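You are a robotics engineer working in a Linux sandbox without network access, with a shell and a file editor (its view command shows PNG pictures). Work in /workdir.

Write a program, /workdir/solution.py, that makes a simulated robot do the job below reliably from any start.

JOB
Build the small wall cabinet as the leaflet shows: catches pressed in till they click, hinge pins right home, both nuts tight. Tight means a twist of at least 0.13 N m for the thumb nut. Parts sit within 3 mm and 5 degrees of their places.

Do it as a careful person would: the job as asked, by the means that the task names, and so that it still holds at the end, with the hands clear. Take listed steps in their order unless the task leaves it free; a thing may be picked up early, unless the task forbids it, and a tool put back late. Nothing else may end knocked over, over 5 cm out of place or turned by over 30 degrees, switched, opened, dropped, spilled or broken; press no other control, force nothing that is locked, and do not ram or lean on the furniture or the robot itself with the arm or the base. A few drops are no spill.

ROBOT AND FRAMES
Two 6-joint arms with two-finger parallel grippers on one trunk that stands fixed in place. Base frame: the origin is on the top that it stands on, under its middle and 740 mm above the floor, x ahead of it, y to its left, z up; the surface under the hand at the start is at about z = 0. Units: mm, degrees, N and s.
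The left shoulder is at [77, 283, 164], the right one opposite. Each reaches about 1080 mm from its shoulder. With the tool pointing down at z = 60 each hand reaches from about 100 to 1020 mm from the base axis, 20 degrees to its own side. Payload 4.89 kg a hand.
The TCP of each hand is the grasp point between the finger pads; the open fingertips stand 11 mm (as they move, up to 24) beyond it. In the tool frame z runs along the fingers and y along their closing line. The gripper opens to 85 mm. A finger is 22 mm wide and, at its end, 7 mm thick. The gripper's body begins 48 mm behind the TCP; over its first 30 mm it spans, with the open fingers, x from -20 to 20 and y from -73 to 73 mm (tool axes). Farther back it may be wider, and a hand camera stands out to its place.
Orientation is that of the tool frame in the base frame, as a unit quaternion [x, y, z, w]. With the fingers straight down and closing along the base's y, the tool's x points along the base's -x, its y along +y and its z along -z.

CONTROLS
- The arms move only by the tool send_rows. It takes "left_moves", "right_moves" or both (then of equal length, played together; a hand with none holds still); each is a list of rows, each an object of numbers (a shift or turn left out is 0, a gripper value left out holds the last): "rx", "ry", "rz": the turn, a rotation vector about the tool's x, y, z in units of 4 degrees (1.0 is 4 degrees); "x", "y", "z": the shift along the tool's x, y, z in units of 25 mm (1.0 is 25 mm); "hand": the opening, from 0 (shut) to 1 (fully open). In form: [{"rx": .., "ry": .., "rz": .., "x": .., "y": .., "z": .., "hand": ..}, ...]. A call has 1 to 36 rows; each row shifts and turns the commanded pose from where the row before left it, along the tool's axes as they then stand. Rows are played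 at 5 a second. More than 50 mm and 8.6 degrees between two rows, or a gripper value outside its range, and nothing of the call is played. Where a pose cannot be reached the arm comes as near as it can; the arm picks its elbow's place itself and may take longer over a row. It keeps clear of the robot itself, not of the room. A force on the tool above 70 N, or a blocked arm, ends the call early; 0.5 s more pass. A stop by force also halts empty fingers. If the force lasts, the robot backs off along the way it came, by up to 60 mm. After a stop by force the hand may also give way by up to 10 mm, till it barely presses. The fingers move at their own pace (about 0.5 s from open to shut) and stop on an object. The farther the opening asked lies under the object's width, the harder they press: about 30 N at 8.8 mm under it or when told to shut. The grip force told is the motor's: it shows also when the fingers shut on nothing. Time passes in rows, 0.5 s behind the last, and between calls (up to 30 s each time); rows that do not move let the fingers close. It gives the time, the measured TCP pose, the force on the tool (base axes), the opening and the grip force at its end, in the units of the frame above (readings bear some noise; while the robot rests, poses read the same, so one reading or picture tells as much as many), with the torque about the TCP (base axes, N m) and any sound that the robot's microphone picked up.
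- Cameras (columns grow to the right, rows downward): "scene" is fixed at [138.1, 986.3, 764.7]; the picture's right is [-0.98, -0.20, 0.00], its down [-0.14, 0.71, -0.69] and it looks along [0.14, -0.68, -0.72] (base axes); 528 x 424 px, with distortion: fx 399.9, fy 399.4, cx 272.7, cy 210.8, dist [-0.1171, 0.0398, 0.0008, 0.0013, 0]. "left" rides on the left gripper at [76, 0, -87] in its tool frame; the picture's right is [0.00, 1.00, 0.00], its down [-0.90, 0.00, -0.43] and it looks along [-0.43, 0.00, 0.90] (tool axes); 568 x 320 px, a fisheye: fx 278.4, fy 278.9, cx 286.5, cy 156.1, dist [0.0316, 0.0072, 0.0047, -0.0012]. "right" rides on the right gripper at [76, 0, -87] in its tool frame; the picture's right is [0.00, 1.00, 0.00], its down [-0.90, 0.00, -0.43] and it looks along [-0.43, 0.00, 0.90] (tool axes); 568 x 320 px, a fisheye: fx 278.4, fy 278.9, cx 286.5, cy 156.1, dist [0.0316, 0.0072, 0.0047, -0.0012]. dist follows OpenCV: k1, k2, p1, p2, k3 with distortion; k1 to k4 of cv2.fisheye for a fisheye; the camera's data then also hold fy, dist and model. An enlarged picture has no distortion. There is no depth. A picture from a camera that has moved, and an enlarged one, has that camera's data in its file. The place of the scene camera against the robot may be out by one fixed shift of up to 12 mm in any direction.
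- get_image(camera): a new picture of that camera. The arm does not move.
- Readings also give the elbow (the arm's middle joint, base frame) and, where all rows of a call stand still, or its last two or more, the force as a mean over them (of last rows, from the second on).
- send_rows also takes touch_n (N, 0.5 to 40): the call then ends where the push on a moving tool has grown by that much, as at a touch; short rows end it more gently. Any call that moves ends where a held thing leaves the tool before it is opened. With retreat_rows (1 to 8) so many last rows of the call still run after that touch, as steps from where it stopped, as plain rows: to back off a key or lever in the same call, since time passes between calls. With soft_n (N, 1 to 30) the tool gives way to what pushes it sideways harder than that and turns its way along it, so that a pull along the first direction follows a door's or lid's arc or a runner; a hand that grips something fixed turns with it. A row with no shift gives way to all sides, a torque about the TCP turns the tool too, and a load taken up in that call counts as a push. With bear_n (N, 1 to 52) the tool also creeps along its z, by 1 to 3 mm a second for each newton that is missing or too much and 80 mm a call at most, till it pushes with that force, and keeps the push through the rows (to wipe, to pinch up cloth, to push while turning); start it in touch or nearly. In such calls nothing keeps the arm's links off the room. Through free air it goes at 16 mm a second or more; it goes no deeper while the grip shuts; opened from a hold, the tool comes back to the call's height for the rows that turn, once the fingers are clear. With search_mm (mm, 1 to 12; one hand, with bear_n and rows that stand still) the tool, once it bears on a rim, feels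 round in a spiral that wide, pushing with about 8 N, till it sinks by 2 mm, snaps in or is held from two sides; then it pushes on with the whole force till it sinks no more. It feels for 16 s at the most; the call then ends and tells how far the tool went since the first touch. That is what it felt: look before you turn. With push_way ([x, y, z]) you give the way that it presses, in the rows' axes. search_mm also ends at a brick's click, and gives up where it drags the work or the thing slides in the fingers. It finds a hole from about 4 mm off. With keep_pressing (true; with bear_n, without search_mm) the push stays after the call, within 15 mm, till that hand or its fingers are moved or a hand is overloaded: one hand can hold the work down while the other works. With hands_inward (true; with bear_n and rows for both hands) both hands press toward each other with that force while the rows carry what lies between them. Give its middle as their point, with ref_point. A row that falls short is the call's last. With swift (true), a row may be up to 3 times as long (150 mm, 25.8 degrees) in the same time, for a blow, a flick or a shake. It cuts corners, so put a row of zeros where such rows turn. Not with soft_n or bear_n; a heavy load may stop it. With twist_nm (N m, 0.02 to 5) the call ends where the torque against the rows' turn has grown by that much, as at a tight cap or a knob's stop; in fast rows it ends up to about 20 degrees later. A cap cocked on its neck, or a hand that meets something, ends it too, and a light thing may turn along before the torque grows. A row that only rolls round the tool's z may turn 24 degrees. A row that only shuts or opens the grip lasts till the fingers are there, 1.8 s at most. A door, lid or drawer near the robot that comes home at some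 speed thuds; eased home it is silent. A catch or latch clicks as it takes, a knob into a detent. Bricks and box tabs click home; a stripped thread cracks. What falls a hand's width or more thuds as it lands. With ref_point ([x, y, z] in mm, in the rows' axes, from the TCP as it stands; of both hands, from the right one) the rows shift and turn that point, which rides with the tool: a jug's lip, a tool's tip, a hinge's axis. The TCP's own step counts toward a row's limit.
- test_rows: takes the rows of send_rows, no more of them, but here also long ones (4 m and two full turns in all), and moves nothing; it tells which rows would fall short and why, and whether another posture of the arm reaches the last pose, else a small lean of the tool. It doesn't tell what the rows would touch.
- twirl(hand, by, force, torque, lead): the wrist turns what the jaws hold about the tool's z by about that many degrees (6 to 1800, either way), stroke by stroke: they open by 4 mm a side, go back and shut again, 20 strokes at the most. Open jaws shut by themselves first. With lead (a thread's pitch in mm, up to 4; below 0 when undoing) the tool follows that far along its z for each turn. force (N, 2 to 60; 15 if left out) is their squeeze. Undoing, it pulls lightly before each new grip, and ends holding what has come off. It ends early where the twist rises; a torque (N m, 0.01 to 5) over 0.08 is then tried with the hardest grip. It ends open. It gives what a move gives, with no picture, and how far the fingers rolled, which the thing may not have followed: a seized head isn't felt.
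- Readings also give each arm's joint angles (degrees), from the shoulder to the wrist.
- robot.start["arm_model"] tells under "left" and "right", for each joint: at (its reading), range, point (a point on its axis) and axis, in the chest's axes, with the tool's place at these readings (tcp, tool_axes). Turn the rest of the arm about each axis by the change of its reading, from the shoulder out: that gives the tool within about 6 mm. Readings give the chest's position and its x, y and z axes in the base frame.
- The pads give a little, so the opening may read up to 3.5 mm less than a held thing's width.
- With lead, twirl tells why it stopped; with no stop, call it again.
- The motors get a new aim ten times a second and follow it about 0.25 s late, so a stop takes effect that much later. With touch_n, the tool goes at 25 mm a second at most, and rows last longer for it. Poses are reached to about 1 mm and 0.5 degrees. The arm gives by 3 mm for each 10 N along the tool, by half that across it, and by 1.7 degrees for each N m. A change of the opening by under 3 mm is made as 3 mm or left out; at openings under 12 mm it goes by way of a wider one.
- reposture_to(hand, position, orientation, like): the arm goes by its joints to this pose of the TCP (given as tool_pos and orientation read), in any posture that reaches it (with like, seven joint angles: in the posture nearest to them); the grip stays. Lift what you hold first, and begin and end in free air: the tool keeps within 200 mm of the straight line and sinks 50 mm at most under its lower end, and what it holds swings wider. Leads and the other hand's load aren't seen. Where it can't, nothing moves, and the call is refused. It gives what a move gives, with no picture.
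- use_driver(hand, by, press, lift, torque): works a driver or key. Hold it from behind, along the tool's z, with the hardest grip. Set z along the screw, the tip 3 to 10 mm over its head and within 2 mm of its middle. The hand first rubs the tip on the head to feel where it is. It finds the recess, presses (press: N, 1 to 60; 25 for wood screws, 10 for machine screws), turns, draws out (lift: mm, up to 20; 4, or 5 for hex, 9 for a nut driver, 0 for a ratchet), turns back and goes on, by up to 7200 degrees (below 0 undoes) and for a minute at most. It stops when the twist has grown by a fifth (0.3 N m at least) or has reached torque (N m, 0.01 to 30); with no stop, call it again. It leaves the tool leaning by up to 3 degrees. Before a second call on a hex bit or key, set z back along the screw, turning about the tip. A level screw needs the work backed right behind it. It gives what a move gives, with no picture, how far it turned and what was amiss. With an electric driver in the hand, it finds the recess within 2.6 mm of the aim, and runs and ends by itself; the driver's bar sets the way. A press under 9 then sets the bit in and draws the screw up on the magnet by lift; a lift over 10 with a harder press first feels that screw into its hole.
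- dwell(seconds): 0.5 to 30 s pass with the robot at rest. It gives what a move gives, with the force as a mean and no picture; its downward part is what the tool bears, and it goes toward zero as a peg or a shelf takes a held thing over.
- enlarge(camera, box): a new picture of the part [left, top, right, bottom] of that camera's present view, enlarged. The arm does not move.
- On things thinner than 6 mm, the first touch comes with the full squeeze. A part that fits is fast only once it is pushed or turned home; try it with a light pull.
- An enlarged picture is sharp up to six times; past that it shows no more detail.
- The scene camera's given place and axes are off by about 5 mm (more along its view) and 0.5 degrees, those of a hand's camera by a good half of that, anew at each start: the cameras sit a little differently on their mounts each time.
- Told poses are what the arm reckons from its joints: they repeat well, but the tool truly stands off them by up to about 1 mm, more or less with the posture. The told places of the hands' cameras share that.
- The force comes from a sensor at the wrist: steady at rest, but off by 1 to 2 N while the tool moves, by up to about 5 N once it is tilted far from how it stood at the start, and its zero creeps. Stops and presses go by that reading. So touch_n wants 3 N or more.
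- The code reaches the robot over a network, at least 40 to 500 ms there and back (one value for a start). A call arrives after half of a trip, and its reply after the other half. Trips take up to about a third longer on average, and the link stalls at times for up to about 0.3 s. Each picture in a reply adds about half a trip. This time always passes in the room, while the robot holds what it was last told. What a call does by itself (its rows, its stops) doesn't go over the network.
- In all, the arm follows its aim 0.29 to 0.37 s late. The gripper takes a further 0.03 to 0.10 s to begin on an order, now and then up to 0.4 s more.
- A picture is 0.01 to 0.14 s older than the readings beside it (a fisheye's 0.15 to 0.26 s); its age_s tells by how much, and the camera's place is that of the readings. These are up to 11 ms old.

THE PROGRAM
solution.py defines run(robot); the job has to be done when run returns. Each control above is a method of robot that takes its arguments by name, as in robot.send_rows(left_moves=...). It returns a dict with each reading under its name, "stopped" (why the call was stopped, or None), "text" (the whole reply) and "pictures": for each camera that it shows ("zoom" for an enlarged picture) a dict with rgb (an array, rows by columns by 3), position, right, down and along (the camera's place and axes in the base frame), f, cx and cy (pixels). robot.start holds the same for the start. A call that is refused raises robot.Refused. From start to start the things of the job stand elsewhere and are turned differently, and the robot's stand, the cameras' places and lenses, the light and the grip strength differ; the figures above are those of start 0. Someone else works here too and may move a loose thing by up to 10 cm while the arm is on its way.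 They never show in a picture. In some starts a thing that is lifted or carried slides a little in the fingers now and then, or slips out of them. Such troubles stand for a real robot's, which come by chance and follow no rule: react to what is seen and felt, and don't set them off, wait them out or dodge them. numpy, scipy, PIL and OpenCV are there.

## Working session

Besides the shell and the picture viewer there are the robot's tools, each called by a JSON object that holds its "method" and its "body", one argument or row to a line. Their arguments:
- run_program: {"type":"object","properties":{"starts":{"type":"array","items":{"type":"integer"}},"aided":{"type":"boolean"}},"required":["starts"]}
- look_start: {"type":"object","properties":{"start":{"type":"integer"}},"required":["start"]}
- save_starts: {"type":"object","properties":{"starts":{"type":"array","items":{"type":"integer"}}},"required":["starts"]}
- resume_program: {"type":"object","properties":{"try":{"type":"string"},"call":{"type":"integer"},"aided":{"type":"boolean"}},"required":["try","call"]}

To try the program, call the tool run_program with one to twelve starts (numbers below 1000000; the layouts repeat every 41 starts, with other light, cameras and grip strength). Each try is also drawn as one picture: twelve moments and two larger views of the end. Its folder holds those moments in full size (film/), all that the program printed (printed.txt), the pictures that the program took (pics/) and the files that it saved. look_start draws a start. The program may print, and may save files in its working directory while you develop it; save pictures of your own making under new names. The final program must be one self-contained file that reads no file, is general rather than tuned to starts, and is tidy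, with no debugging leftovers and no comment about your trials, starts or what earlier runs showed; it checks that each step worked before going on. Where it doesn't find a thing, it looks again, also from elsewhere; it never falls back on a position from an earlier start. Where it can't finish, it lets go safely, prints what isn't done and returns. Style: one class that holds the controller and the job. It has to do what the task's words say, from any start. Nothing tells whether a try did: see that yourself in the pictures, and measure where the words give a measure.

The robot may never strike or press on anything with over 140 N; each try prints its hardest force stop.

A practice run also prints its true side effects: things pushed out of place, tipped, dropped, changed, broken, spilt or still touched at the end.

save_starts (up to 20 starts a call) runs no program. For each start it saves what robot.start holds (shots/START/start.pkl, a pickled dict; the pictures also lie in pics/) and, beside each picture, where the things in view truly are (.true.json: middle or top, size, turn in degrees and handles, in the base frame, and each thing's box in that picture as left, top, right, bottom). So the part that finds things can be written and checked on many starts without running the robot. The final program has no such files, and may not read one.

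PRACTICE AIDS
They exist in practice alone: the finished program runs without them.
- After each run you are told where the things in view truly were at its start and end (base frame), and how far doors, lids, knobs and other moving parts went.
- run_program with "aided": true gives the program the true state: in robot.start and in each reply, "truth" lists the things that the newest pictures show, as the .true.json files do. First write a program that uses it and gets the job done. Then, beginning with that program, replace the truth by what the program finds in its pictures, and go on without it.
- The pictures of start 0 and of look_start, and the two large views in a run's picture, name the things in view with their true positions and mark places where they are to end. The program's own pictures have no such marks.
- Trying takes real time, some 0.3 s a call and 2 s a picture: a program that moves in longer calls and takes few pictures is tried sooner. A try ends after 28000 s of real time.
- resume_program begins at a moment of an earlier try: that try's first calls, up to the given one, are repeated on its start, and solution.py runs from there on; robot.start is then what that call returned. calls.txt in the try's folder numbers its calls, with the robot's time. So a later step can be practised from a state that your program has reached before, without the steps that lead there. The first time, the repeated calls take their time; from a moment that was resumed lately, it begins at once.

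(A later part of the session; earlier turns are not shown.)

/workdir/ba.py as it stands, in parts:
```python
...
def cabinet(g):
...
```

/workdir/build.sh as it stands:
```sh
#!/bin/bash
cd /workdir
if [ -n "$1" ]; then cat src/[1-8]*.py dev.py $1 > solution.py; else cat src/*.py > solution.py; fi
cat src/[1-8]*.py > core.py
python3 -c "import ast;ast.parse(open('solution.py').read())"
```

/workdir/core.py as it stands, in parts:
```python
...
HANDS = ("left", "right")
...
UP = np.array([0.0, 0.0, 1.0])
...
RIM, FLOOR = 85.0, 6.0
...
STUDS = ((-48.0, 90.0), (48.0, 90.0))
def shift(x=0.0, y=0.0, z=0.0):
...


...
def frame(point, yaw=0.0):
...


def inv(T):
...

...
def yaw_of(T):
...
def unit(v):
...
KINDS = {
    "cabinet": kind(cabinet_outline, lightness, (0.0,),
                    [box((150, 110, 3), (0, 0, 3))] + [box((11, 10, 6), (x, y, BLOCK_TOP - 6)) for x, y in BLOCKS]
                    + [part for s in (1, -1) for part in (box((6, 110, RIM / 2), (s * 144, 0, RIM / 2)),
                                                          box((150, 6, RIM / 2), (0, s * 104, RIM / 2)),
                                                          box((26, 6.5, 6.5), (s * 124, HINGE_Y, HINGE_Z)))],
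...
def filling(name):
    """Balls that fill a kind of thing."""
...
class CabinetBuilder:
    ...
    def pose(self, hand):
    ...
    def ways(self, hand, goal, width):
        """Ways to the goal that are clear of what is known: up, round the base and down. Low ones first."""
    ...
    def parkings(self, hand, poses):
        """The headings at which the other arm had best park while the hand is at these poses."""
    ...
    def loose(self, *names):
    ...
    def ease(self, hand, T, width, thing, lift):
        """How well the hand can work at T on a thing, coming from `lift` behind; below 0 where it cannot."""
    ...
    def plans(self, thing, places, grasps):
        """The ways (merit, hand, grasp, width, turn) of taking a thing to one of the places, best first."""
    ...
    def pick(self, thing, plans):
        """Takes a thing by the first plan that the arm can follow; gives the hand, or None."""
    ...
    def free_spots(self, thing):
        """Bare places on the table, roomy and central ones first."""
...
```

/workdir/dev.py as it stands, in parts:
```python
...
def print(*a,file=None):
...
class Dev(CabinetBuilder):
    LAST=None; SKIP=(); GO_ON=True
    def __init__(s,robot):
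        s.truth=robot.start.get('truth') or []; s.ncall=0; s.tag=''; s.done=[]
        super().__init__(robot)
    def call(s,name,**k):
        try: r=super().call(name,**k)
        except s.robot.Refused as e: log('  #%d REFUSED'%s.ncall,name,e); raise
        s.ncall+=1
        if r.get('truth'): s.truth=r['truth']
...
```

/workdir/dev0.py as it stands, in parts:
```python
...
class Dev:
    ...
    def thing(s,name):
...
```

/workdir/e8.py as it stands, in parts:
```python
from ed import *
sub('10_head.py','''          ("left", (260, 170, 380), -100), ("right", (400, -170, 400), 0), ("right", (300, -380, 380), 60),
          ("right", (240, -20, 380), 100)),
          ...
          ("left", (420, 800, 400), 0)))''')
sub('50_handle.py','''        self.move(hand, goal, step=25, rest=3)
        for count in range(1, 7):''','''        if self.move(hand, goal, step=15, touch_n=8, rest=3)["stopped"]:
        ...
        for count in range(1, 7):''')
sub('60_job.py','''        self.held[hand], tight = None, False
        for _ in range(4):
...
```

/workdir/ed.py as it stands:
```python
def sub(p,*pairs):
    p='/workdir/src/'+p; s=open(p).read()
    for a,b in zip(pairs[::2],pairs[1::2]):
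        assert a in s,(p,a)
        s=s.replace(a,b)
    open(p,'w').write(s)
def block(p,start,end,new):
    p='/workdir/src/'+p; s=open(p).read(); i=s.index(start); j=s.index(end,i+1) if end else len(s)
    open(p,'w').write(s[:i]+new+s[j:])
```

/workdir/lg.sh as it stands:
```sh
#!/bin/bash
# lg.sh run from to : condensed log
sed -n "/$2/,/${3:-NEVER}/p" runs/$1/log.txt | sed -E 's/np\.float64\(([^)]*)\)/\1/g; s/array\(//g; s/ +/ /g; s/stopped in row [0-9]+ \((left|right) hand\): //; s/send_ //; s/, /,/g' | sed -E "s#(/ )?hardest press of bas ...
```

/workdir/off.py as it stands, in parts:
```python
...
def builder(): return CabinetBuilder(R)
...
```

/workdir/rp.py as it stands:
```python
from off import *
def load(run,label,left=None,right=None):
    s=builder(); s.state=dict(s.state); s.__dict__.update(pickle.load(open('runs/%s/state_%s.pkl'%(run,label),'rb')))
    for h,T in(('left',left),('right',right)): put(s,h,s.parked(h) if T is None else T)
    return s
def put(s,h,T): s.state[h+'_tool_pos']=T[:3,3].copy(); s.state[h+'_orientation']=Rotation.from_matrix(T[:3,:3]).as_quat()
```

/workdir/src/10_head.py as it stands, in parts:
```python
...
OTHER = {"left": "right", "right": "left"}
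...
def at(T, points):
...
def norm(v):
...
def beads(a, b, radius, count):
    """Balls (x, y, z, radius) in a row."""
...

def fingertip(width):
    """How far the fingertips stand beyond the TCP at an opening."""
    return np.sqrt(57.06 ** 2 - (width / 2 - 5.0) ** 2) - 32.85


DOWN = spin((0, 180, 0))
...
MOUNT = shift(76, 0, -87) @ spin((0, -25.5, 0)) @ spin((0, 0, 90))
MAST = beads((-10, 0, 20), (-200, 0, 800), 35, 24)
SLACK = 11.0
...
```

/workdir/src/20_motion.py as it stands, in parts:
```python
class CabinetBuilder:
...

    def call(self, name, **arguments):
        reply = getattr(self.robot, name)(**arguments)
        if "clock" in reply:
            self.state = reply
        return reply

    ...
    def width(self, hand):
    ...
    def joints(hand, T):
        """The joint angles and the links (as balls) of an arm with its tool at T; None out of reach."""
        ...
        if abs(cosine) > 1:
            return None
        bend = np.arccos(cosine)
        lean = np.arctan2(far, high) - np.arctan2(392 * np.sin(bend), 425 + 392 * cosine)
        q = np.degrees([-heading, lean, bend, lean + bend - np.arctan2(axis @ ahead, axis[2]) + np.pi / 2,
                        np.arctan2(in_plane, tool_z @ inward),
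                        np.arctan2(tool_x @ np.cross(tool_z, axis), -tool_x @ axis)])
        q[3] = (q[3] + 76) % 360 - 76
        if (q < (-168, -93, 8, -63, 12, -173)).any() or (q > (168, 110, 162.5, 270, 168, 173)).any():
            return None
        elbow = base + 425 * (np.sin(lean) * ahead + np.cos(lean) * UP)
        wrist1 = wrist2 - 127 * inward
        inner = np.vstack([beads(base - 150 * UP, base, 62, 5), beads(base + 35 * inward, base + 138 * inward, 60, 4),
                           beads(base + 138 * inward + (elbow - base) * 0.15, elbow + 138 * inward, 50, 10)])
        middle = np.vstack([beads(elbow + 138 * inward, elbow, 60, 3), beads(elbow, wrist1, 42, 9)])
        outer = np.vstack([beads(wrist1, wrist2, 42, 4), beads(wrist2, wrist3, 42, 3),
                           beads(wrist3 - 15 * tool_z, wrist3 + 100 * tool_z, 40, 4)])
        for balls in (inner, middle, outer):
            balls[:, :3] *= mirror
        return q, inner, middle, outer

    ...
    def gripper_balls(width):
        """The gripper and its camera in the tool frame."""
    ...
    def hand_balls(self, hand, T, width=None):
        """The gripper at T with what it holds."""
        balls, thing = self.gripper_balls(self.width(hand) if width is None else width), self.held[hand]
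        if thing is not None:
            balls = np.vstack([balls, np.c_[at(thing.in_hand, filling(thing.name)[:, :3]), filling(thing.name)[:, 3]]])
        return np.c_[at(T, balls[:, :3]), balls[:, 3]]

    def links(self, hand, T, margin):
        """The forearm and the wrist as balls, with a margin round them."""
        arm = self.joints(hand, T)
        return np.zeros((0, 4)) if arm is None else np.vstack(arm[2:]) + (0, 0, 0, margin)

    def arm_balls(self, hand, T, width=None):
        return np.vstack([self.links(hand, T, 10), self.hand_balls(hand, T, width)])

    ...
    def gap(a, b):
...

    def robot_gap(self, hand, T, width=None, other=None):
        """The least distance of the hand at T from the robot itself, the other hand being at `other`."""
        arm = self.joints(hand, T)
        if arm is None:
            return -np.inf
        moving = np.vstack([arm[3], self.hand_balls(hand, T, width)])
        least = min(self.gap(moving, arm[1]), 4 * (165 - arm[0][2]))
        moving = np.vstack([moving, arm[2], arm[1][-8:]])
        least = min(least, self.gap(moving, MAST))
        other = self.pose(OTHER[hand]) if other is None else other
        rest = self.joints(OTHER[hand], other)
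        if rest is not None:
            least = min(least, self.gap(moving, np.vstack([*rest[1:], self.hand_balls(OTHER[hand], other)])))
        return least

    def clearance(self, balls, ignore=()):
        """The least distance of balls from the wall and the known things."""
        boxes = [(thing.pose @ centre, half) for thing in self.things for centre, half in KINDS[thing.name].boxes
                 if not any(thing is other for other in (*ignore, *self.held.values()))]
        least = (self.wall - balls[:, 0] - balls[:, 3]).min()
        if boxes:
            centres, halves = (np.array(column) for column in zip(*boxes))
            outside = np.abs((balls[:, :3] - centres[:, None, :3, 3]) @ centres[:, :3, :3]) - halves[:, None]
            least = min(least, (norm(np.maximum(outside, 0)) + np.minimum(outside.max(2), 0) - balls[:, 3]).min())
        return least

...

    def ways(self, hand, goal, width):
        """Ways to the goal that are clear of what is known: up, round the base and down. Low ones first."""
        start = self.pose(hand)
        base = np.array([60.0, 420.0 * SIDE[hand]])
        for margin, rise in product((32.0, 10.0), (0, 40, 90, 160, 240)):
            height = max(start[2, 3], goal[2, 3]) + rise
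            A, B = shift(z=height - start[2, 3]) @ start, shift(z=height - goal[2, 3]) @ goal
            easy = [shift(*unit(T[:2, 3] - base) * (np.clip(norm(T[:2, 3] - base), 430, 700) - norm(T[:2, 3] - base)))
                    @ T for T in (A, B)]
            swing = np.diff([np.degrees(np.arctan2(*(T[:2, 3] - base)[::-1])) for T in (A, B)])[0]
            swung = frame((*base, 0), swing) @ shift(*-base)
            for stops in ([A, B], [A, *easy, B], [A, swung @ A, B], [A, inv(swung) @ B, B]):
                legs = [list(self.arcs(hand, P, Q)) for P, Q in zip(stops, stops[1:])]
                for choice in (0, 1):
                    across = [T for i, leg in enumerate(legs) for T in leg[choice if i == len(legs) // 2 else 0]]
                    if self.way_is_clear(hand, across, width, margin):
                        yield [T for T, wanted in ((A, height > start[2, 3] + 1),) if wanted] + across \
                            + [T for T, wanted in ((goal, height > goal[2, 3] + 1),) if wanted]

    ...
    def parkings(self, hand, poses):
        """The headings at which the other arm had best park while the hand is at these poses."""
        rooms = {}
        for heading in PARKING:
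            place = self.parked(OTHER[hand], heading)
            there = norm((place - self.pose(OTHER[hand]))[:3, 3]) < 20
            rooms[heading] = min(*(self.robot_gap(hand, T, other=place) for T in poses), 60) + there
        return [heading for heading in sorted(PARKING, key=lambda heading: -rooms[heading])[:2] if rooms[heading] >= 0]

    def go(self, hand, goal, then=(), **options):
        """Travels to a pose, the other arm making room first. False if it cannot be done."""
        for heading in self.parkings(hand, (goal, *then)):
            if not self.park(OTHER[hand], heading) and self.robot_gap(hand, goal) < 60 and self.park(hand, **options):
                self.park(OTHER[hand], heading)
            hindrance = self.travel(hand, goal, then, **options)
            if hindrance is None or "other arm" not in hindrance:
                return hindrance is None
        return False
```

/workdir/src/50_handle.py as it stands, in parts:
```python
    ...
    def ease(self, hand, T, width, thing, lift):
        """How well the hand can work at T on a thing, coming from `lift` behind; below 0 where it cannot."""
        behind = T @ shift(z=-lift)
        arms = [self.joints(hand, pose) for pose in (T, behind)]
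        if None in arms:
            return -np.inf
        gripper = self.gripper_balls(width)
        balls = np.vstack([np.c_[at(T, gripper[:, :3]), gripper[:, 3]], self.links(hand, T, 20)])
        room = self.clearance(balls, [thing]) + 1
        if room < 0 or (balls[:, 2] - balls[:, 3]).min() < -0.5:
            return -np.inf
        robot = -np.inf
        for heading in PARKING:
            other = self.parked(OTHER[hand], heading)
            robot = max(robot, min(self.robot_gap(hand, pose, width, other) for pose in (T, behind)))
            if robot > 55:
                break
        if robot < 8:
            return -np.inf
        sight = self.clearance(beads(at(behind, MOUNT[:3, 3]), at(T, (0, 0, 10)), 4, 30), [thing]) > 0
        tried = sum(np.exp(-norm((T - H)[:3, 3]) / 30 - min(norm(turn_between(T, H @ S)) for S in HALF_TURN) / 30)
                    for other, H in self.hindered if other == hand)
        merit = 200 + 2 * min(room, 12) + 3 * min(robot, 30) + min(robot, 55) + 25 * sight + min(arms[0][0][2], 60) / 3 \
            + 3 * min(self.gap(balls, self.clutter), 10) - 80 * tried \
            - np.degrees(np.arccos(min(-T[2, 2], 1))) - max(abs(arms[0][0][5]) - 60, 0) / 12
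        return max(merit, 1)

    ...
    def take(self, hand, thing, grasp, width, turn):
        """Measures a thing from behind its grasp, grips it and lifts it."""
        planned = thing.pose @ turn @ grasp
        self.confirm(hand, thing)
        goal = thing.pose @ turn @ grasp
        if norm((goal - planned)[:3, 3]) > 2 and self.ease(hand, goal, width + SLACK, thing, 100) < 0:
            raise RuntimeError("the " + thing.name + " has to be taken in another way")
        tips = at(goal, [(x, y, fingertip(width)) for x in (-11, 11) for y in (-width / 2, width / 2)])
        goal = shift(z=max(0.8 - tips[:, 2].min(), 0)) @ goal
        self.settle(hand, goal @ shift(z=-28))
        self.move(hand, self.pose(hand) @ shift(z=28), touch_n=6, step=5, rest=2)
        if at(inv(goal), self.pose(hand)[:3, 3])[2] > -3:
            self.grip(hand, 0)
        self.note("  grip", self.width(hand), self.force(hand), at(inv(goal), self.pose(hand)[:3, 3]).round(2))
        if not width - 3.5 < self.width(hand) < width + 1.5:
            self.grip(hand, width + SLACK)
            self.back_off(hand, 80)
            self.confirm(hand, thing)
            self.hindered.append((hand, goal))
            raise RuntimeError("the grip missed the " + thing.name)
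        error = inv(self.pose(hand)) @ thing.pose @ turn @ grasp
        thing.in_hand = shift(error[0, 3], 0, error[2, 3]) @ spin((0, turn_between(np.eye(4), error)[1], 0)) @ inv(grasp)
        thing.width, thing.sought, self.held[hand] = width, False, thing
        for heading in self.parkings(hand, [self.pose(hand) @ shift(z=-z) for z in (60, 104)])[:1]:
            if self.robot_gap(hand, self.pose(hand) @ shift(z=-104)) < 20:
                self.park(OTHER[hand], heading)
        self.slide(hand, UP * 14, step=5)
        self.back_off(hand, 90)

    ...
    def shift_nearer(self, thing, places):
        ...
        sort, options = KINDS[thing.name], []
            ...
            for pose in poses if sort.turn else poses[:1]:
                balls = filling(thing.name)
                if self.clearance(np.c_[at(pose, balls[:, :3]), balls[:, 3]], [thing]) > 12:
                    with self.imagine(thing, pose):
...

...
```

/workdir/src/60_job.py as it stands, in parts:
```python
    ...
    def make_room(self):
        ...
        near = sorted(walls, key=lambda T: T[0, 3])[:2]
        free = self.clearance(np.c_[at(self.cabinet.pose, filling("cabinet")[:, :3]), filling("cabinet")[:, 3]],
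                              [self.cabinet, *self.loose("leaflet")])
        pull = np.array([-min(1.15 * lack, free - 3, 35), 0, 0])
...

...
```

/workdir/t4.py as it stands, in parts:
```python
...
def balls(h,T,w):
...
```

```bash
cd /workdir && python3 -c "
import pickle; print(pickle.load(open('caps.pkl','rb')))"; cat pb.py; echo; cat pb2.py | head -30; W=200 ./lg.sh 028_start134 "== nut 2" | head -40
```

```text
{'f_y0': 19.5, 'f_z0': 7.1, 'f_y1': 24.2, 'f_z1': -26.4, 'f_r': 15.8, 'k_y0': 48.6, 'k_z0': -68.4, 'k_y1': 30.5, 'k_z1': -79.8, 'k_r': 23.9, 'a_z0': -93.5, 'a_z1': -125.9, 'a_r': 53.0, 't_z0': 3.2, 't_z1': -20.0, 't_r': 6.0, 'c_x0': 50.0, 'c_z0': -110.0, 'c_x1': 82.2, 'c_z1': -97.1, 'c_r': 18.7, 'w1_r': 57.3, 'w2_r': 40.6, 'w3_r': 40.2, 'b_z0': 59.1, 'b_z1': 59.1, 'b_r': 95.9, 's_z0': 69.7, 's_z1': 188.4, 's_r': 75.8, 'h_0': 35.9, 'h_1': 144.0, 'h_r': 66.8, 'u_r': 83.4, 'm_x0': 10.9, 'm_z0': 26.2, 'm_x1': -204.0, 'm_r': 22.3, 'mf_x': -3.5, 'mf_z0': -20.0, 'mf_z1': 63.3, 'mf_r': 50.1}
from rp import *
import re, collections
D=[d for r in sorted(glob.glob('runs/029_*')) for d in pickle.load(open(r+'/probe.pkl','rb'))]
S=[];OK=[];kinds=collections.Counter()
for h,O,w,poses,t in D:
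    if 'every row' in t: kinds['ok']+=1; OK.append((h,O,w,poses[-1])); continue
    m=re.search(r'\(row (\d+): (.*?); short by ([\d.]+) mm and ([\d.]+) deg',t)
    if not m: kinds[t[:80]]+=1; continue
    row,why,mm,deg=int(m[1]),m[2],float(m[3]),float(m[4]); last=row==len(poses)-1
    kinds[why,last,deg>0]+=1
    if last and deg==0:
        A,B=poses[-2:]; L=norm((B-A)[:3,3]); S.append((h,O,w,shift(*unit((A-B)[:3,3])*mm)@B,why,mm,L,unit((A-B)[:3,3])))
if __name__=='__main__':
    print(kinds); print(D[0][4]); print(D[5][4])
    s=builder(); s.state=dict(s.state)
    G=collections.defaultdict(list)
    for h,O,w,T,why,mm,L,u in S:
        put(s,OTHER[h],O); G[h,round(yaw_of(O@DOWN)),why[-14:],'mast' if norm(T[:2,3])<norm(T[:2,3]-(60,420)) else 'base'].append((s.robot_gap(h,T,w),(L-mm)/L))
    for k,v in G.items(): v=np.array(v); print(k,len(v),np.percentile(v[:,0],[0,10,30,50,70,90,100]).round(),np.unique(v[:,1].round(2))[:14])

from pb import *
s=builder(); s.state=dict(s.state)
def parts(h,T,w):
    a=s.joints(h,T)
    if a is None: return None
    g=s.gripper_balls(w); g=np.c_[at(T,g[:,:3]),g[:,3]]; n=17
    P={'body':g[:3],'cam':g[3:6],'tip':np.r_[g[6:15],g[6+n:15+n]],'fing':np.r_[g[15:20],g[15+n:20+n]],'knuck':np.r_[g[20:23],g[20+n:23+n]],
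       'w1':a[3][:4],'w2':a[3][4:7],'w3':a[3][7:],'elb':a[2][:3],'fore':a[2][3:],'base':a[1][:5],'sho':a[1][5:9],'up':a[1][9:]}
    return P,a[0]
G=collections.defaultdict(list)
for h,O,w,T,why,mm,L,u in S:
    r=parts(h,T,w)
    if r is None: continue
    P,q=r; Q,_=parts(OTHER[h],O,w); best=[]
    for a in('body','cam','tip','fing','knuck','w1','w2','w3','fore','elb','up'):
        obs={'mast':MAST,'Obase':Q['base'],'Osho':Q['sho'],'Oup':Q['up']}
        if a not in('fore','elb','up'): obs.update(base=P['base'],sho=P['sho'],up=P['up'])
        for b,B in obs.items(): best.append((s.gap(P[a],B),a,b))
    g,a,b=min(best); G[why[-4:],a,b].append((g,q[2],T[2,3]))
for k in sorted(G,key=lambda k:(k[2],k[1])):
    v=np.array(G[k]); 
    if len(v)>3: print(k,len(v),np.percentile(v[:,0],[0,15,50,85,100]).round(),'bend max',v[:,1].max().round())
== nut 2 at call 607,1364 s,cpu 214
#609 pick nut left 830 lean 20 at [ 2. 0. 19.]
#610 nut examine [(2.8,0.83,[191.6,539.3,8.6]),0.0,0.0)]
#615 grip 19.3 [-1.3 -1.3 0.4] [-0.38 -0.8 0.64]
 #620 test left hand would fall short: row 25,26,27 (row 25: the arm would meet the other arm; short by 371.0 mm and 0.0 degrees; no clear posture reaches the last pose from here; it does with the too
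 #621 test left hand would fall short: row 27,28,29 (row 27: the arm would meet the other arm; short by 371.0 mm and 0.0 degrees; no clear posture reaches the last pose from here; it does with the too
 #622 test left hand would fall short: row 16,17 (row 16: the arm would meet the other arm; short by 371.0 mm and 0.0 degrees; no clear posture reaches the last pose from here; it does with the tool t
 #623 test left hand would fall short: row 15,16,17 (row 15: the arm would meet the other arm; short by 341.0 mm and 4.0 degrees; no clear posture reaches the last pose from here; it does with the too
 #624 test left hand would fall short: row 25,26,27 (row 25: the arm would meet the other arm; short by 371.0 mm and 0.0 degrees; no clear posture reaches the last pose from here; it does with the too
 #625 test left hand would fall short: row 27,28,29 (row 27: the arm would meet the other arm; short by 371.0 mm and 0.0 degrees; no clear posture reaches the last pose from here; it does with the too
 #626 test left hand would fall short: row 16,17 (row 16: the arm would meet the other arm; short by 371.0 mm and 0.0 degrees; no clear posture reaches the last pose from here; it does with the tool t
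 #627 test left hand would fall short: row 15,16,17 (row 15: the arm would meet the other arm; short by 341.0 mm and 4.0 degrees; no clear posture reaches the last pose from here; it does with the too
 #628 test left hand would fall short: row 25,26,27 (row 25: the arm would meet the other arm; short by 385.0 mm and 0.0 degrees; another posture of the arm reaches the last pose)
 #629 test left hand would fall short: row 27,28,29 (row 27: the arm would meet the other arm; short by 385.0 mm and 0.0 degrees; another posture of the arm reaches the last pose)
 #630 test left hand would fall short: row 14,15,16 (row 14: the arm would meet the other arm; short by 391.0 mm and 5.0 degrees; another posture of the arm reaches the last pose)
 #631 test left hand would fall short: row 27,28,29 (row 27: the arm would meet the other arm; short by 385.0 mm and 0.0 degrees; another posture of the arm reaches the last pose)
 #632 test left hand would fall short: row 25,26,27 (row 25: the arm would meet the other arm; short by 385.0 mm and 0.0 degrees; another posture of the arm reaches the last pose)
 #633 test left hand would fall short: row 27,28,29 (row 27: the arm would meet the other arm; short by 385.0 mm and 0.0 degrees; another posture of the arm reaches the last pose)
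 #634 test left hand would fall short: row 14,15,16 (row 14: the arm would meet the other arm; short by 391.0 mm and 5.0 degrees; another posture of the arm reaches the last pose)
 #635 test left hand would fall short: row 27,28,29 (row 27: the arm would meet the other arm; short by 385.0 mm and 0.0 degrees; another posture of the arm reaches the last pose)
 #636 test left hand would fall short: row 25,26,27 (row 25: the arm would meet the other arm; short by 387.0 mm and 0.0 degrees; another posture of the arm reaches the last pose)
 #637 test left hand would fall short: row 27,28,29 (row 27: the arm would meet the other arm; short by 387.0 mm and 0.0 degrees; another posture of the arm reaches the last pose)
 #638 test left hand would fall short: row 16,17,18 (row 16: the arm would meet the other arm; short by 388.0 mm and 6.0 degrees; another posture of the arm reaches the last pose)
 #639 test left hand would fall short: row 16,17 (row 16: the arm would meet the other arm; short by 387.0 mm and 0.0 degrees; another posture of the arm reaches the last pose)
 #640 test left hand would fall short: row 25,26,27 (row 25: the arm would meet the other arm; short by 387.0 mm and 0.0 degrees; another posture of the arm reaches the last pose)
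 #641 test left hand would fall short: row 27,28,29 (row 27: the arm would meet the other arm; short by 387.0 mm and 0.0 degrees; another posture of the arm reaches the last pose)
 #642 test left hand would fall short: row 16,17,18 (row 16: the arm would meet the other arm; short by 388.0 mm and 6.0 degrees; another posture of the arm reaches the last pose)
 #643 test left hand would fall short: row 16,17 (row 16: the arm would meet the other arm; short by 387.0 mm and 0.0 degrees; another posture of the arm reaches the last pose)
 #644 test left hand would fall short: row 27,28,29 (row 27: the arm would meet the other arm; short by 416.0 mm and 0.0 degrees; another posture of the arm reaches the last pose)
 #645 test left hand would fall short: row 15,16 (row 15: the arm would meet the other arm; short by 416.0 mm and 0.0 degrees; another posture of the arm reaches the last pose)
 #646 test left hand would fall short: row 16,17,18 (row 16: the arm would meet the other arm; short by 414.0 mm and 7.0 degrees; another posture of the arm reaches the last pose)
 #647 test left hand would fall short: row 17,18,19 (row 17: the arm would meet the other arm; short by 380.0 mm and 4.0 degrees; another posture of the arm reaches the last pose)
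 #648 test left hand would fall short: row 27,28,29 (row 27: the arm would meet the other arm; short by 416.0 mm and 0.0 degrees; another posture of the arm reaches the last pose)
 #649 test left hand would fall short: row 15,16 (row 15: the arm would meet the other arm; short by 416.0 mm and 0.0 degrees; another posture of the arm reaches the last pose)
 #650 test left hand would fall short: row 16,17,18 (row 16: the arm would meet the other arm; short by 414.0 mm and 7.0 degrees; another posture of the arm reaches the last pose)
 #651 test left hand would fall short: row 17,18,19 (row 17: the arm would meet the other arm; short by 380.0 mm and 4.0 degrees; another posture of the arm reaches the last pose)
 #652 test left hand would fall short: row 14,15,16 (row 14: the arm would meet the other arm; short by 377.0 mm and 6.0 degrees; no clear posture reaches the last pose from here; it does with the too
 #653 test left hand would fall short: row 15,16,17 (row 15: the arm would meet the other arm; short by 408.0 mm and 0.0 degrees; no clear posture reaches the last pose from here; it does with the too
 #654 test left hand would fall short: row 18,19,20 (row 18: the arm would meet the other arm; short by 410.0 mm and 7.0 degrees; no clear posture reaches the last pose from here; it does with the too
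 #655 test left hand would fall short: row 19,20,21 (row 19: the arm would meet the other arm; short by 381.0 mm and 4.0 degrees; no clear posture reaches the last pose from here; it does with the too
```

```bash
cd /workdir && sed -n '600,622p' runs/028_start134/calls.txt | cut -c1-300; ls runs/028_start134 | grep -v '^p[0-9]' | head -40
```

```text
600 1219.0 s send_rows
601 1221.3 s send_rows
602 1222.9 s send_rows
603 1282.3 s twirl
604 1360.0 s twirl
605 1361.0 s send_rows
606 1362.7 s send_rows
607 1363.9 s dwell
608 1367.5 s test_rows
609 1372.6 s send_rows
610 1372.8 s enlarge
611 1377.3 s send_rows
612 1379.2 s send_rows
613 1381.0 s send_rows
614 1383.5 s send_rows
615 1384.7 s send_rows
616 1386.1 s send_rows
617 1388.2 s send_rows
618 1388.8 s test_rows
619 1392.1 s send_rows
620 1393.5 s test_rows
621 1393.8 s test_rows
622 1394.1 s test_rows
calls.txt
film
film.png
log.txt
pics
printed.txt
solution.py
state_catch_1.pkl
state_catch_2.pkl
state_clearing_the_left_hand.pkl
state_clearing_the_right_hand.pkl
state_divider.pkl
state_door.pkl
state_hinge_pin_1.pkl
state_hinge_pin_2.pkl
state_looking_over_the_table.pkl
state_making_room.pkl
state_nut_1.pkl
state_nut_2.pkl
state_pull_bar.pkl
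state_rail_1.pkl
state_rail_2.pkl
state_rail_3.pkl
state_shelf_1.pkl
state_shelf_2.pkl
state_spacer_1.pkl
state_spacer_2.pkl
```

```bash
cd /workdir && cat > t.py <<'E'
from rp import *
s=load('028_start134','nut_2')
print(s.cabinet.pose[:3,3],yaw_of(s.cabinet.pose))
for t in s.things: print(t.name,t.pose[:3,3].round(),t.seat is not None,end='; ')
p=pick('runs/028_start134',[610])[0]
print(p['tool'])
E
python3 t.py; W=330 ./lg.sh 028_start134 "== nut 1" "== nut 2"; grep -c . runs/028_start134/log.txt;  sed -n "/== nut 2/,\$p" runs/028_start134/log.txt | grep -v " test " | cut -c1-200 | head -30; sed -n "/== nut 2/,\$p" runs/028_start134/log.txt | grep " test " | head -2
```

```text
[429.44 250.23  -0.46] -93.55713241208365
cabinet [429. 250.  -0.] False; leaflet [584. 268.   0.] False; door [429. 250.  85.] True; shelf [432. 296.  42.] True; shelf [427. 204.  42.] True; divider [429. 250.  35.] True; rail [436. 358.  74.] True; rail [430. 263.  74.] True; rail [425. 171.  74.] True; bar [519. 245. 121.] True; pin [321. 392.  85.] True; pin [304. 123.  85.] True; rack [426. -87.   0.] False; strip [221. 274.   0.] False; spacer [522. 293. 107.] True; spacer [516. 197. 107.] True; nut [522. 293. 133.] True; nut [194. 541.   8.] False; standing catch [510. 132.  73.] True; standing catch [522. 320.  73.] True; [[ -0.81  -0.5   -0.3  225.  ]
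 [ -0.47   0.86  -0.17 558.5 ]
 [  0.34  -0.    -0.94 122.2 ]
 [  0.     0.     0.     1.  ]]
== nut 1 at call 580,1173 s,cpu 213
#582 pick nut right 874 lean 0 at [-0. 0. 19.]
#583 nut examine [(4.4,0.92,[ 66. ,184.8,8.6]),0.0,0.0)]
#588 grip 19.9 [0.1 0.6 0.9] [-0.24 -0.37 -0.23]
#593 cabinet 0.71 0.9 [429.44 250.23 -0.46] -93.56
#594 held nut 1.0 [ 0. -0.1 0. ] [0. 0.]
 #599 1212s r touch_n=3.5 [522.2,292.2,158.2] F [-0.1,0.5,1.0] T [-0.07,-0.03,0.01] w 19.9 | touch; 
#599 short 5.94 [ 0.57 0.02 -5.94]
#601 pull 4.1 [-0.49 0.59 -5.14]
 #603 1282s twirl r by=1200 force=15 torque=0.17 lead=1.0 [522.5,292.8,153.3] F [0.3,1.2,-0.6] T [-0.14,0.05,0.0] w 28.8 | fingers rolled: 960.0 / strokes: 6
 #604 1360s twirl r by=1200 force=15 torque=0.17 lead=1.0 [522.6,291.7,151.3] F [-0.1,0.3,-0.2] T [-0.01,-0.02,0.02] w 28.8 | fingers rolled: 1013.0 / strokes: 8 / stopped: the twist at the wrist rose to the torque asked for
#604 end True [ 1.07 -0.41 0.96]
== nut 2 at call 607,1364 s,cpu 214
1795
== nut 2 at call 607, 1364 s, cpu 214
#609 pick nut left 830 lean 20 at [ 2.  0. 19.]
#610 nut examine [(np.float64(2.8), np.float64(0.83), array([191.6, 539.3,   8.6]), np.float64(0.0), np.float64(0.0))]
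  #611 1377s send_ l touch_n=8 [201.2, 545.3, 54.0] F [-0.7, -1.3, 0.4] T [0.16, -0.11, -0.07] w 30.8 | 
  #614 1384s send_ l touch_n=6 [193.4, 539.5, 26.7] F [-0.8, -0.9, 0.4] T [0.1, -0.13, -0.04] w 30.8 | 
#615   grip 19.3 [-1.3 -1.3  0.4] [-0.38 -0.8   0.64]
#699 SETBACK nut 2 no way to put the nut down
#787 SETBACK nut 2 no way to the cabinet with the nut
#875 SETBACK nut 2 no way to the cabinet with the nut
#963 SETBACK nut 2 no way to the cabinet with the nut
#1051 SETBACK nut 2 no way to the cabinet with the nut
#1139 SETBACK nut 2 no way to the cabinet with the nut
#1219 SETBACK x no way to put the nut down
#1299 SETBACK x no way to put the nut down
#1379 SETBACK x no way to put the nut down
#1459 SETBACK x no way to put the nut down
#1539 SETBACK x no way to put the nut down
#1619 SETBACK x no way to put the nut down
== clearing the left hand at call 1620, 2348 s, cpu 957
#1700 SETBACK clearing the left hand no way to put the nut down
#1780 SETBACK clearing the left hand no way to put the nut down
#1860 SETBACK clearing the left hand no way to put the nut down
#1940 SETBACK clearing the left hand no way to put the nut down
#2020 SETBACK clearing the left hand no way to put the nut down
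#2100 SETBACK clearing the left hand no way to put the nut down
== clearing the right hand at call 2101, 2751 s, cpu 1256
== end 2751 s, cpu 1256
  #620 test left hand would fall short: row 25, 26, 27 (row 25: the arm would meet the other arm; short by 371.0 mm and 0.0 degrees; no clear posture reaches the last pose from here; it does with the tool turned 
  #621 test left hand would fall short: row 27, 28, 29 (row 27: the arm would meet the other arm; short by 371.0 mm and 0.0 degrees; no clear posture reaches the last pose from here; it does with the tool turned 
```

```bash
cd /workdir && cat > t.py <<'E'
from rp import *
s=load('028_start134','nut_2')
p=pick('runs/028_start134',[610])[0]
nut=s.loose('nut')[0]
print('right before', [ (round(x)) for x in pick('runs/028_start134',[594])[0]['tool'][:3,3]])
seat=frame((*STUDS[1], RIM + 48.5))
places=[s.cabinet.pose@seat@S for S in KINDS['nut'].alike]
print('direct',[(round(m),h) for m,h,*_ in s.plans(nut,places,KINDS['nut'].grasps)[:5]])
print('spots',s.free_spots(nut))
T=p['tool']@shift(z=100)
nut.in_hand=inv(T)@nut.pose; nut.width=20; s.held['left']=nut
put(s,'left',shift(z=14)@T@shift(z=-90)); s.state['left_gripper_width']=19.3
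for spot in s.free_spots(nut)[:2]:
  for yaw in (0,90,180,270):
    G=frame(spot+UP*8.5,yaw)@inv(nut.in_hand)
    print(spot,yaw,round(s.ease('left',G,26,nut,60)) if s.ease('left',G,26,nut,60)>0 else None,s.parkings('left',[shift(z=45)@G,G]), end=' ')
    w=next(s.ways('left',shift(z=45)@G,20),None)
    print(w and (len(w),w[-2][:3,3].round()))
E
python3 t.py; grep -n "#62[01] test" runs/028_start134/log.txt | cut -c1-400; ls runs/028_start134/film
```

```text
right before [521, 292, 182]
direct []
spots [array([230.,   0.,   0.]), array([255., -50.,   0.]), array([180., -25.,   0.]), array([205., -75.,   0.]), array([155.,  25.,   0.]), array([130., -50.,   0.])]
[230.   0.   0.] 0 423 [75.0, 120.0] (29, array([232.,   0., 127.]))
[230.   0.   0.] 90 415 [75.0, 120.0] (40, array([230.,   2., 127.]))
[230.   0.   0.] 180 422 [75.0, 120.0] (25, array([228.,  -0., 127.]))
[230.   0.   0.] 270 424 [75.0, 120.0] (21, array([230.,  -2., 127.]))
[255. -50.   0.] 0 423 [75.0, 120.0] (29, array([257., -50., 127.]))
[255. -50.   0.] 90 415 [75.0, 120.0] (40, array([255., -48., 127.]))
[255. -50.   0.] 180 422 [75.0, 120.0] (25, array([253., -50., 127.]))
[255. -50.   0.] 270 424 [75.0, 120.0] (22, array([255., -52., 127.]))
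295:  #620 test left hand would fall short: row 25, 26, 27 (row 25: the arm would meet the other arm; short by 371.0 mm and 0.0 degrees; no clear posture reaches the last pose from here; it does with the tool turned 
296:  #621 test left hand would fall short: row 27, 28, 29 (row 27: the arm would meet the other arm; short by 371.0 mm and 0.0 degrees; no clear posture reaches the last pose from here; it does with the tool turned 
00_0s.png
01_83s.png
02_142s.png
03_242s.png
04_399s.png
05_611s.png
06_938s.png
07_1163s.png
08_1515s.png
09_1863s.png
10_2317s.png
11_2751s.png
```

View /workdir/runs/028_start134/film/08_1515s.png

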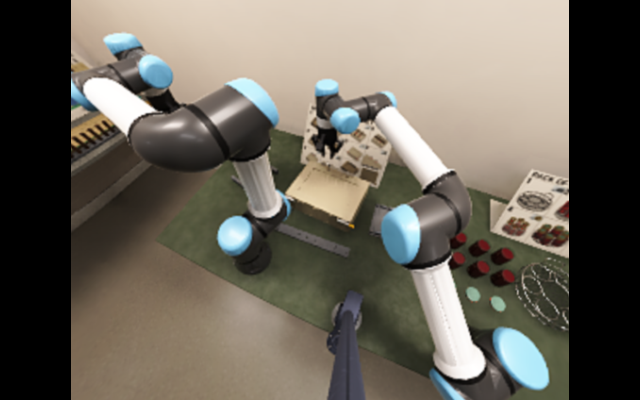

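```bash
cd /workdir && cp -r src src_bak_028 && sed -i 's/GO_ON=True/GO_ON=False/' dev.py && cat > e.py <<'E'
from ed import *
sub('10_head.py','MAST = beads((-10, 0, 20), (-200, 0, 800), 35, 24)',
 '''MAST = np.vstack([beads((-3, 0, -20), (-3, 0, 63), 50, 4), beads((8, 0, 30), (-204, 0, 800), 24, 36)])''')
sub('20_motion.py','beads(base - 150 * UP, base, 62, 5)','beads(base - 140 * UP, base, 62, 5)',
'(168, 110, 162.5, 270, 168, 173)','(168, 110, 161, 270, 168, 173)')
block('20_motion.py','    def robot_gap(','    def clearance(','''    def envelope(self, hand, T, width=None):
        """The room that the robot keeps free round an arm: up to the elbow, the forearm, and from the wrist on."""
        q, inner, middle, outer = self.joints(hand, T)
        inner[:, 3] += np.repeat((14, 34, 14, 7, 33), (1, 1, 3, 4, 10))
        middle[3:, 3] = outer[:4, 3] = 57
        half = (self.width(hand) if width is None else width) / 2
        sides = [(0, s * y, z, radius) for s in (1, -1) for y, z, radius in (
            (half + 7, 7, 16), (half + 9, -10, 16), (half + 12, -26, 16), (half / 4 + 45, -68, 24), (30, -80, 24))]
        gripper = np.vstack([sides, beads((0, 0, -93), (0, 0, -126), 53, 3)])
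        return q, inner, middle, np.vstack([outer, balls_at(T, gripper), self.hand_balls(hand, T, width)])

    def robot_gap(self, hand, T, width=None, other=None):
        """The least distance of the hand at T from the robot itself, the other hand being at `other`."""
        if self.joints(hand, T) is None:
            return -np.inf
        q, inner, middle, outer = self.envelope(hand, T, width)
        moving = np.vstack([outer, middle, inner[-8:]])
        least = min(self.gap(outer, inner), 4 * (159 - q[2]), self.gap(moving, MAST))
        other = self.pose(OTHER[hand]) if other is None else other
        if self.joints(OTHER[hand], other) is not None:
            _, inner, *rest = self.envelope(OTHER[hand], other)
            least = min(least, self.gap(moving, inner), self.gap(moving, np.vstack(rest)) - 15)
        return least

''')
sub('10_head.py','''def fingertip(''','''def balls_at(T, balls):
    return np.c_[at(T, balls[:, :3]), balls[:, 3]]


def fingertip(''')
sub('20_motion.py','''            balls = np.vstack([balls, np.c_[at(thing.in_hand, filling(thing.name)[:, :3]), filling(thing.name)[:, 3]]])
        return np.c_[at(T, balls[:, :3]), balls[:, 3]]''','''            balls = np.vstack([balls, balls_at(thing.in_hand, filling(thing.name))])
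        return balls_at(T, balls)''')
E
PYTHONPATH=. python3 e.py && ./build.sh && cat > t.py <<'E'
from pb import *
import time
s=builder(); s.state=dict(s.state)
G=collections.defaultdict(list); t0=time.time()
for h,O,w,T,why,mm,L,u in S:
    put(s,OTHER[h],O); G[h,round(yaw_of(O@DOWN)),why[-14:],'mast' if norm(T[:2,3])<norm(T[:2,3]-(60,420)) else 'base'].append(s.robot_gap(h,T,w))
print((time.time()-t0)/len(S))
for k,v in G.items(): v=np.array(v); v=v[np.isfinite(v)]; print(k,len(v),np.percentile(v,[0,3,10,30,50,70,90,97,100]).round())
v=[]
for h,O,w,T in OK: put(s,OTHER[h],O); v.append(s.robot_gap(h,T,w))
v=np.array(v); print(len(v),np.percentile(v[np.isfinite(v)],[0,3,10,30,50]).round())
E
python3 t.py
```

```text
0.0020401506423950197
('right', 160, ' the other arm', 'base') 86 [-16. -13. -10.  -5.  -3.   1.   5.  12.  16.]
('right', 160, "e robot's body", 'base') 169 [-17. -11.  -8.  -2.   1.   3.   6.   9.  13.]
('right', 120, "e robot's body", 'base') 47 [-17. -12.  -8.  -3.   2.   4.   8.  10.  11.]
('right', 120, ' the other arm', 'base') 52 [-16. -12.  -5.  -2.   1.   3.  10.  18.  19.]
('right', 75, ' the other arm', 'base') 72 [-8. -4. -1.  3.  8. 12. 17. 19. 21.]
('right', 75, "e robot's body", 'base') 6 [-8. -7. -7. -3. -1.  3.  6.  7.  7.]
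('left', -75, "e robot's body", 'base') 148 [-16. -11.  -8.  -1.   1.   8.  13.  18.  23.]
('left', -75, "e robot's body", 'mast') 69 [-16. -10.  -8.  -2.  -0.   1.   2.   5.   8.]
('right', 75, "e robot's body", 'mast') 134 [-16. -10.  -6.  -2.  -1.   1.   4.   7.  10.]
('left', -74, "e robot's body", 'base') 150 [-16. -12.  -5.   1.   3.  10.  14.  16.  19.]
('left', -74, "e robot's body", 'mast') 67 [-10.  -6.  -3.  -1.   1.   2.   4.   7.   9.]
20 [-13. -13. -13. -10.  -9.]
```

```bash
cd /workdir && cat > e.py <<'E'
from ed import *
sub('20_motion.py','''        q, inner, middle, outer = self.joints(hand, T)
        inner[:, 3] +=''','''        arm = self.joints(hand, T)
        if arm is None:
            return None
        q, inner, middle, outer = arm
        inner[:, 3] +=''',
'''        if self.joints(hand, T) is None:
            return -np.inf
        q, inner, middle, outer = self.envelope(hand, T, width)
''','''        arm = self.envelope(hand, T, width)
        if arm is None:
            return -np.inf
        q, inner, middle, outer = arm
''','''        other = self.pose(OTHER[hand]) if other is None else other
        if self.joints(OTHER[hand], other) is not None:
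            _, inner, *rest = self.envelope(OTHER[hand], other)
            least = min(least, self.gap(moving, inner), self.gap(moving, np.vstack(rest)) - 15)
''','''        rest = self.envelope(OTHER[hand], self.pose(OTHER[hand]) if other is None else other)
        if rest is not None:
            least = min(least, self.gap(moving, rest[1]), self.gap(moving, np.vstack(rest[2:])) - 15)
''','product((32.0, 10.0), (0, 40, 90, 160, 240))','product((14.0, -4.0), (0, 40, 90, 160, 240))',
'''            A, B = shift(z=height - start[2, 3]) @ start, shift(z=height - goal[2, 3]) @ goal
            easy = [shift(*unit(T[:2, 3] - base) * (np.clip(norm(T[:2, 3] - base), 430, 700) - norm(T[:2, 3] - base)))
                    @ T for T in (A, B)]
''','''            A, B = (self.raised(hand, T, height) for T in (start, goal))
            easy = [shift(*unit(out) * (np.clip(norm(out), 430, 700) - norm(out)), height - T[2, 3]) @ T
                    for T, out in ((A, A[:2, 3] - base), (B, B[:2, 3] - base))]
''','''                        yield [T for T, wanted in ((A, height > start[2, 3] + 1),) if wanted] + across \\
                            + [T for T, wanted in ((goal, height > goal[2, 3] + 1),) if wanted]
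''','''                        yield [A] * (A[2, 3] > start[2, 3] + 1).item() + across + [goal] * (B[2, 3] > goal[2, 3] + 1).item()
''','''    def ways(self, hand, goal, width):''','''    def raised(self, hand, T, height):
        """A pose, lifted towards a height as far as the arm reaches with ease."""
        for z in np.arange(height, T[2, 3], -25):
            lifted = shift(z=z - T[2, 3]) @ T
            arm = self.joints(hand, lifted)
            if arm is not None and arm[0][2] > 18:
                return lifted
        return T

    def ways(self, hand, goal, width):''',
'for T in poses), 60) + there','for T in poses), 40) + there','if rooms[heading] >= 0]','if rooms[heading] > -15]',
'self.robot_gap(hand, goal) < 60 and','self.robot_gap(hand, goal) < 35 and')
sub('50_handle.py','if robot > 55:','if robot > 35:','if robot < 8:','if robot < -8:',
'200 + 2 * min(room, 12) + 3 * min(robot, 30) + min(robot, 55)','270 + 2 * min(room, 12) + 4 * min(robot, 10) + min(robot, 35)',
'self.pose(hand) @ shift(z=-104)) < 20:','self.pose(hand) @ shift(z=-104)) < 12:',
'balls = np.vstack([np.c_[at(T, gripper[:, :3]), gripper[:, 3]], self.links(hand, T, 20)])','balls = np.vstack([balls_at(T, self.gripper_balls(width)), self.links(hand, T, 20)])',
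'''        gripper = self.gripper_balls(width)
''','',
'''                balls = filling(thing.name)
                if self.clearance(np.c_[at(pose, balls[:, :3]), balls[:, 3]], [thing]) > 12:''','''                if self.clearance(balls_at(pose, filling(thing.name)), [thing]) > 12:''')
sub('60_job.py','''self.clearance(np.c_[at(self.cabinet.pose, filling("cabinet")[:, :3]), filling("cabinet")[:, 3]],
                              [self.cabinet, *self.loose("leaflet")])''','''self.clearance(balls_at(self.cabinet.pose, filling("cabinet")), [self.cabinet, *self.loose("leaflet")])''')
s=open('ksim.py').read()
i=s.index("        a=s.joints(h,T)\n"); j=s.index("    def call(")
s=s[:i]+'''        a=s.joints(h,T)
        if a is None: return 'joint'
        keep=s.held; s.held={k:None for k in HANDS}; bias=s.BIAS+5*np.sin(T[0,3]/17+T[1,3]/23+7*T[0,0]+5*T[2,1])
        g=s.robot_gap(h,T,w); g0=s.robot_gap(h,T,w,shift(5000)) if g<bias else g; s.held=keep
        if g0<bias: return "the robot's body"
        if g<bias: return 'the other arm'
    BIAS=float(os.environ.get('BIAS',1))
'''+s[j:]
open('ksim.py','w').write(s)
E
PYTHONPATH=. python3 e.py && ./build.sh && grep -h "short 4[0-9]" -A2 runs/02[0-8]*/log.txt | grep -v "send_" | cut -c1-100 | head -40; python3 show.py 3 460 028_start128:$(grep -m3 " pin examine" runs/028_start128/log.txt | sed -E 's/#([0-9]+) .*/\1/' | paste -sd,) 2>&1 | tail -1; W=200 ./lg.sh 028_start128 "== hinge pin 1" | head -12
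```

```text
#183   short 40.31
--
#253   short 41.46 [ -0.52   1.53 -41.52]
#255   short 40.46 [  0.94   2.66 -40.46]
#256 SETBACK divider the divider did not go in
#259 cabinet 0.8 0.97 [403.68 163.1    0.01] -79.28
--
#266   short 41.73 [  2.75  -0.33 -41.65]
#268   short 40.63 [  1.64   0.99 -40.59]
#269 SETBACK divider the divider did not go in
#272 cabinet 0.8 0.97 [403.33 165.79  -0.17] -78.53
--
#277   short 46.95
#279   short 46.25 [ -3.21   0.06 -46.15]
#281   short 45.65 [ -3.78  -0.47 -45.52]
#282 SETBACK divider the divider did not go in
#285 cabinet 0.79 0.98 [403.56 166.59   0.14] -76.18
--
#292   short 45.44
#294   short 45.04 [ -3.29  -0.99 -44.94]
#296   short 44.64 [ -3.49  -0.53 -44.53]
#297 SETBACK divider the divider did not go in
#300 cabinet 0.78 0.96 [404.07 167.37  -0.3 ] -76.51
--
#305   short 45.18
#307   short 44.68 [ -2.84   0.89 -44.59]
#309   short 43.88 [ -3.31   0.46 -43.77]
#310 SETBACK divider the divider did not go in
#312 SETBACK x no way to put the divider down
--
#216   short 42.61
== hinge pin 1 at call 351,762 s,cpu 189
#353 pick pin left 843 lean 18 at [-29. -0. 20.]
#354 pin examine [(3.0,0.47,[163.8,10.9,24. ]),91.8,0.0)]
#359 grip 11.5 [1.5 1.9 7.4] [ 0.66 1.16 -1.63]
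#364 hinge 0.85 1.0 0.77 [-0.53 0.62] 5.74 -0.3
#370 hinge 0.83 1.0 1.0 [ 0.11 -0.24] 5.69 -0.15
#370 pin 42.96 [-42.96 0.13 0.67] [ 1. -0.6 -1.4]
#372 hinge 0.85 1.0 1.0 [-0.18 0.27] 5.69 -0.19
#372 pin 29.41 [-29.4 0.23 1.04] [ 3.3 -0.3 -3.1]
#374 hinge 0.84 1.0 1.0 [-18.7 -0.63] 3.22 0.02
#374 pin 28.11 [-28.03 2.42 1.03] [ 4.6 -1.6 -3.9]
#376 hinge 0.8 1.0 1.0 [13.8 1.44] 5.27 -0.09
```

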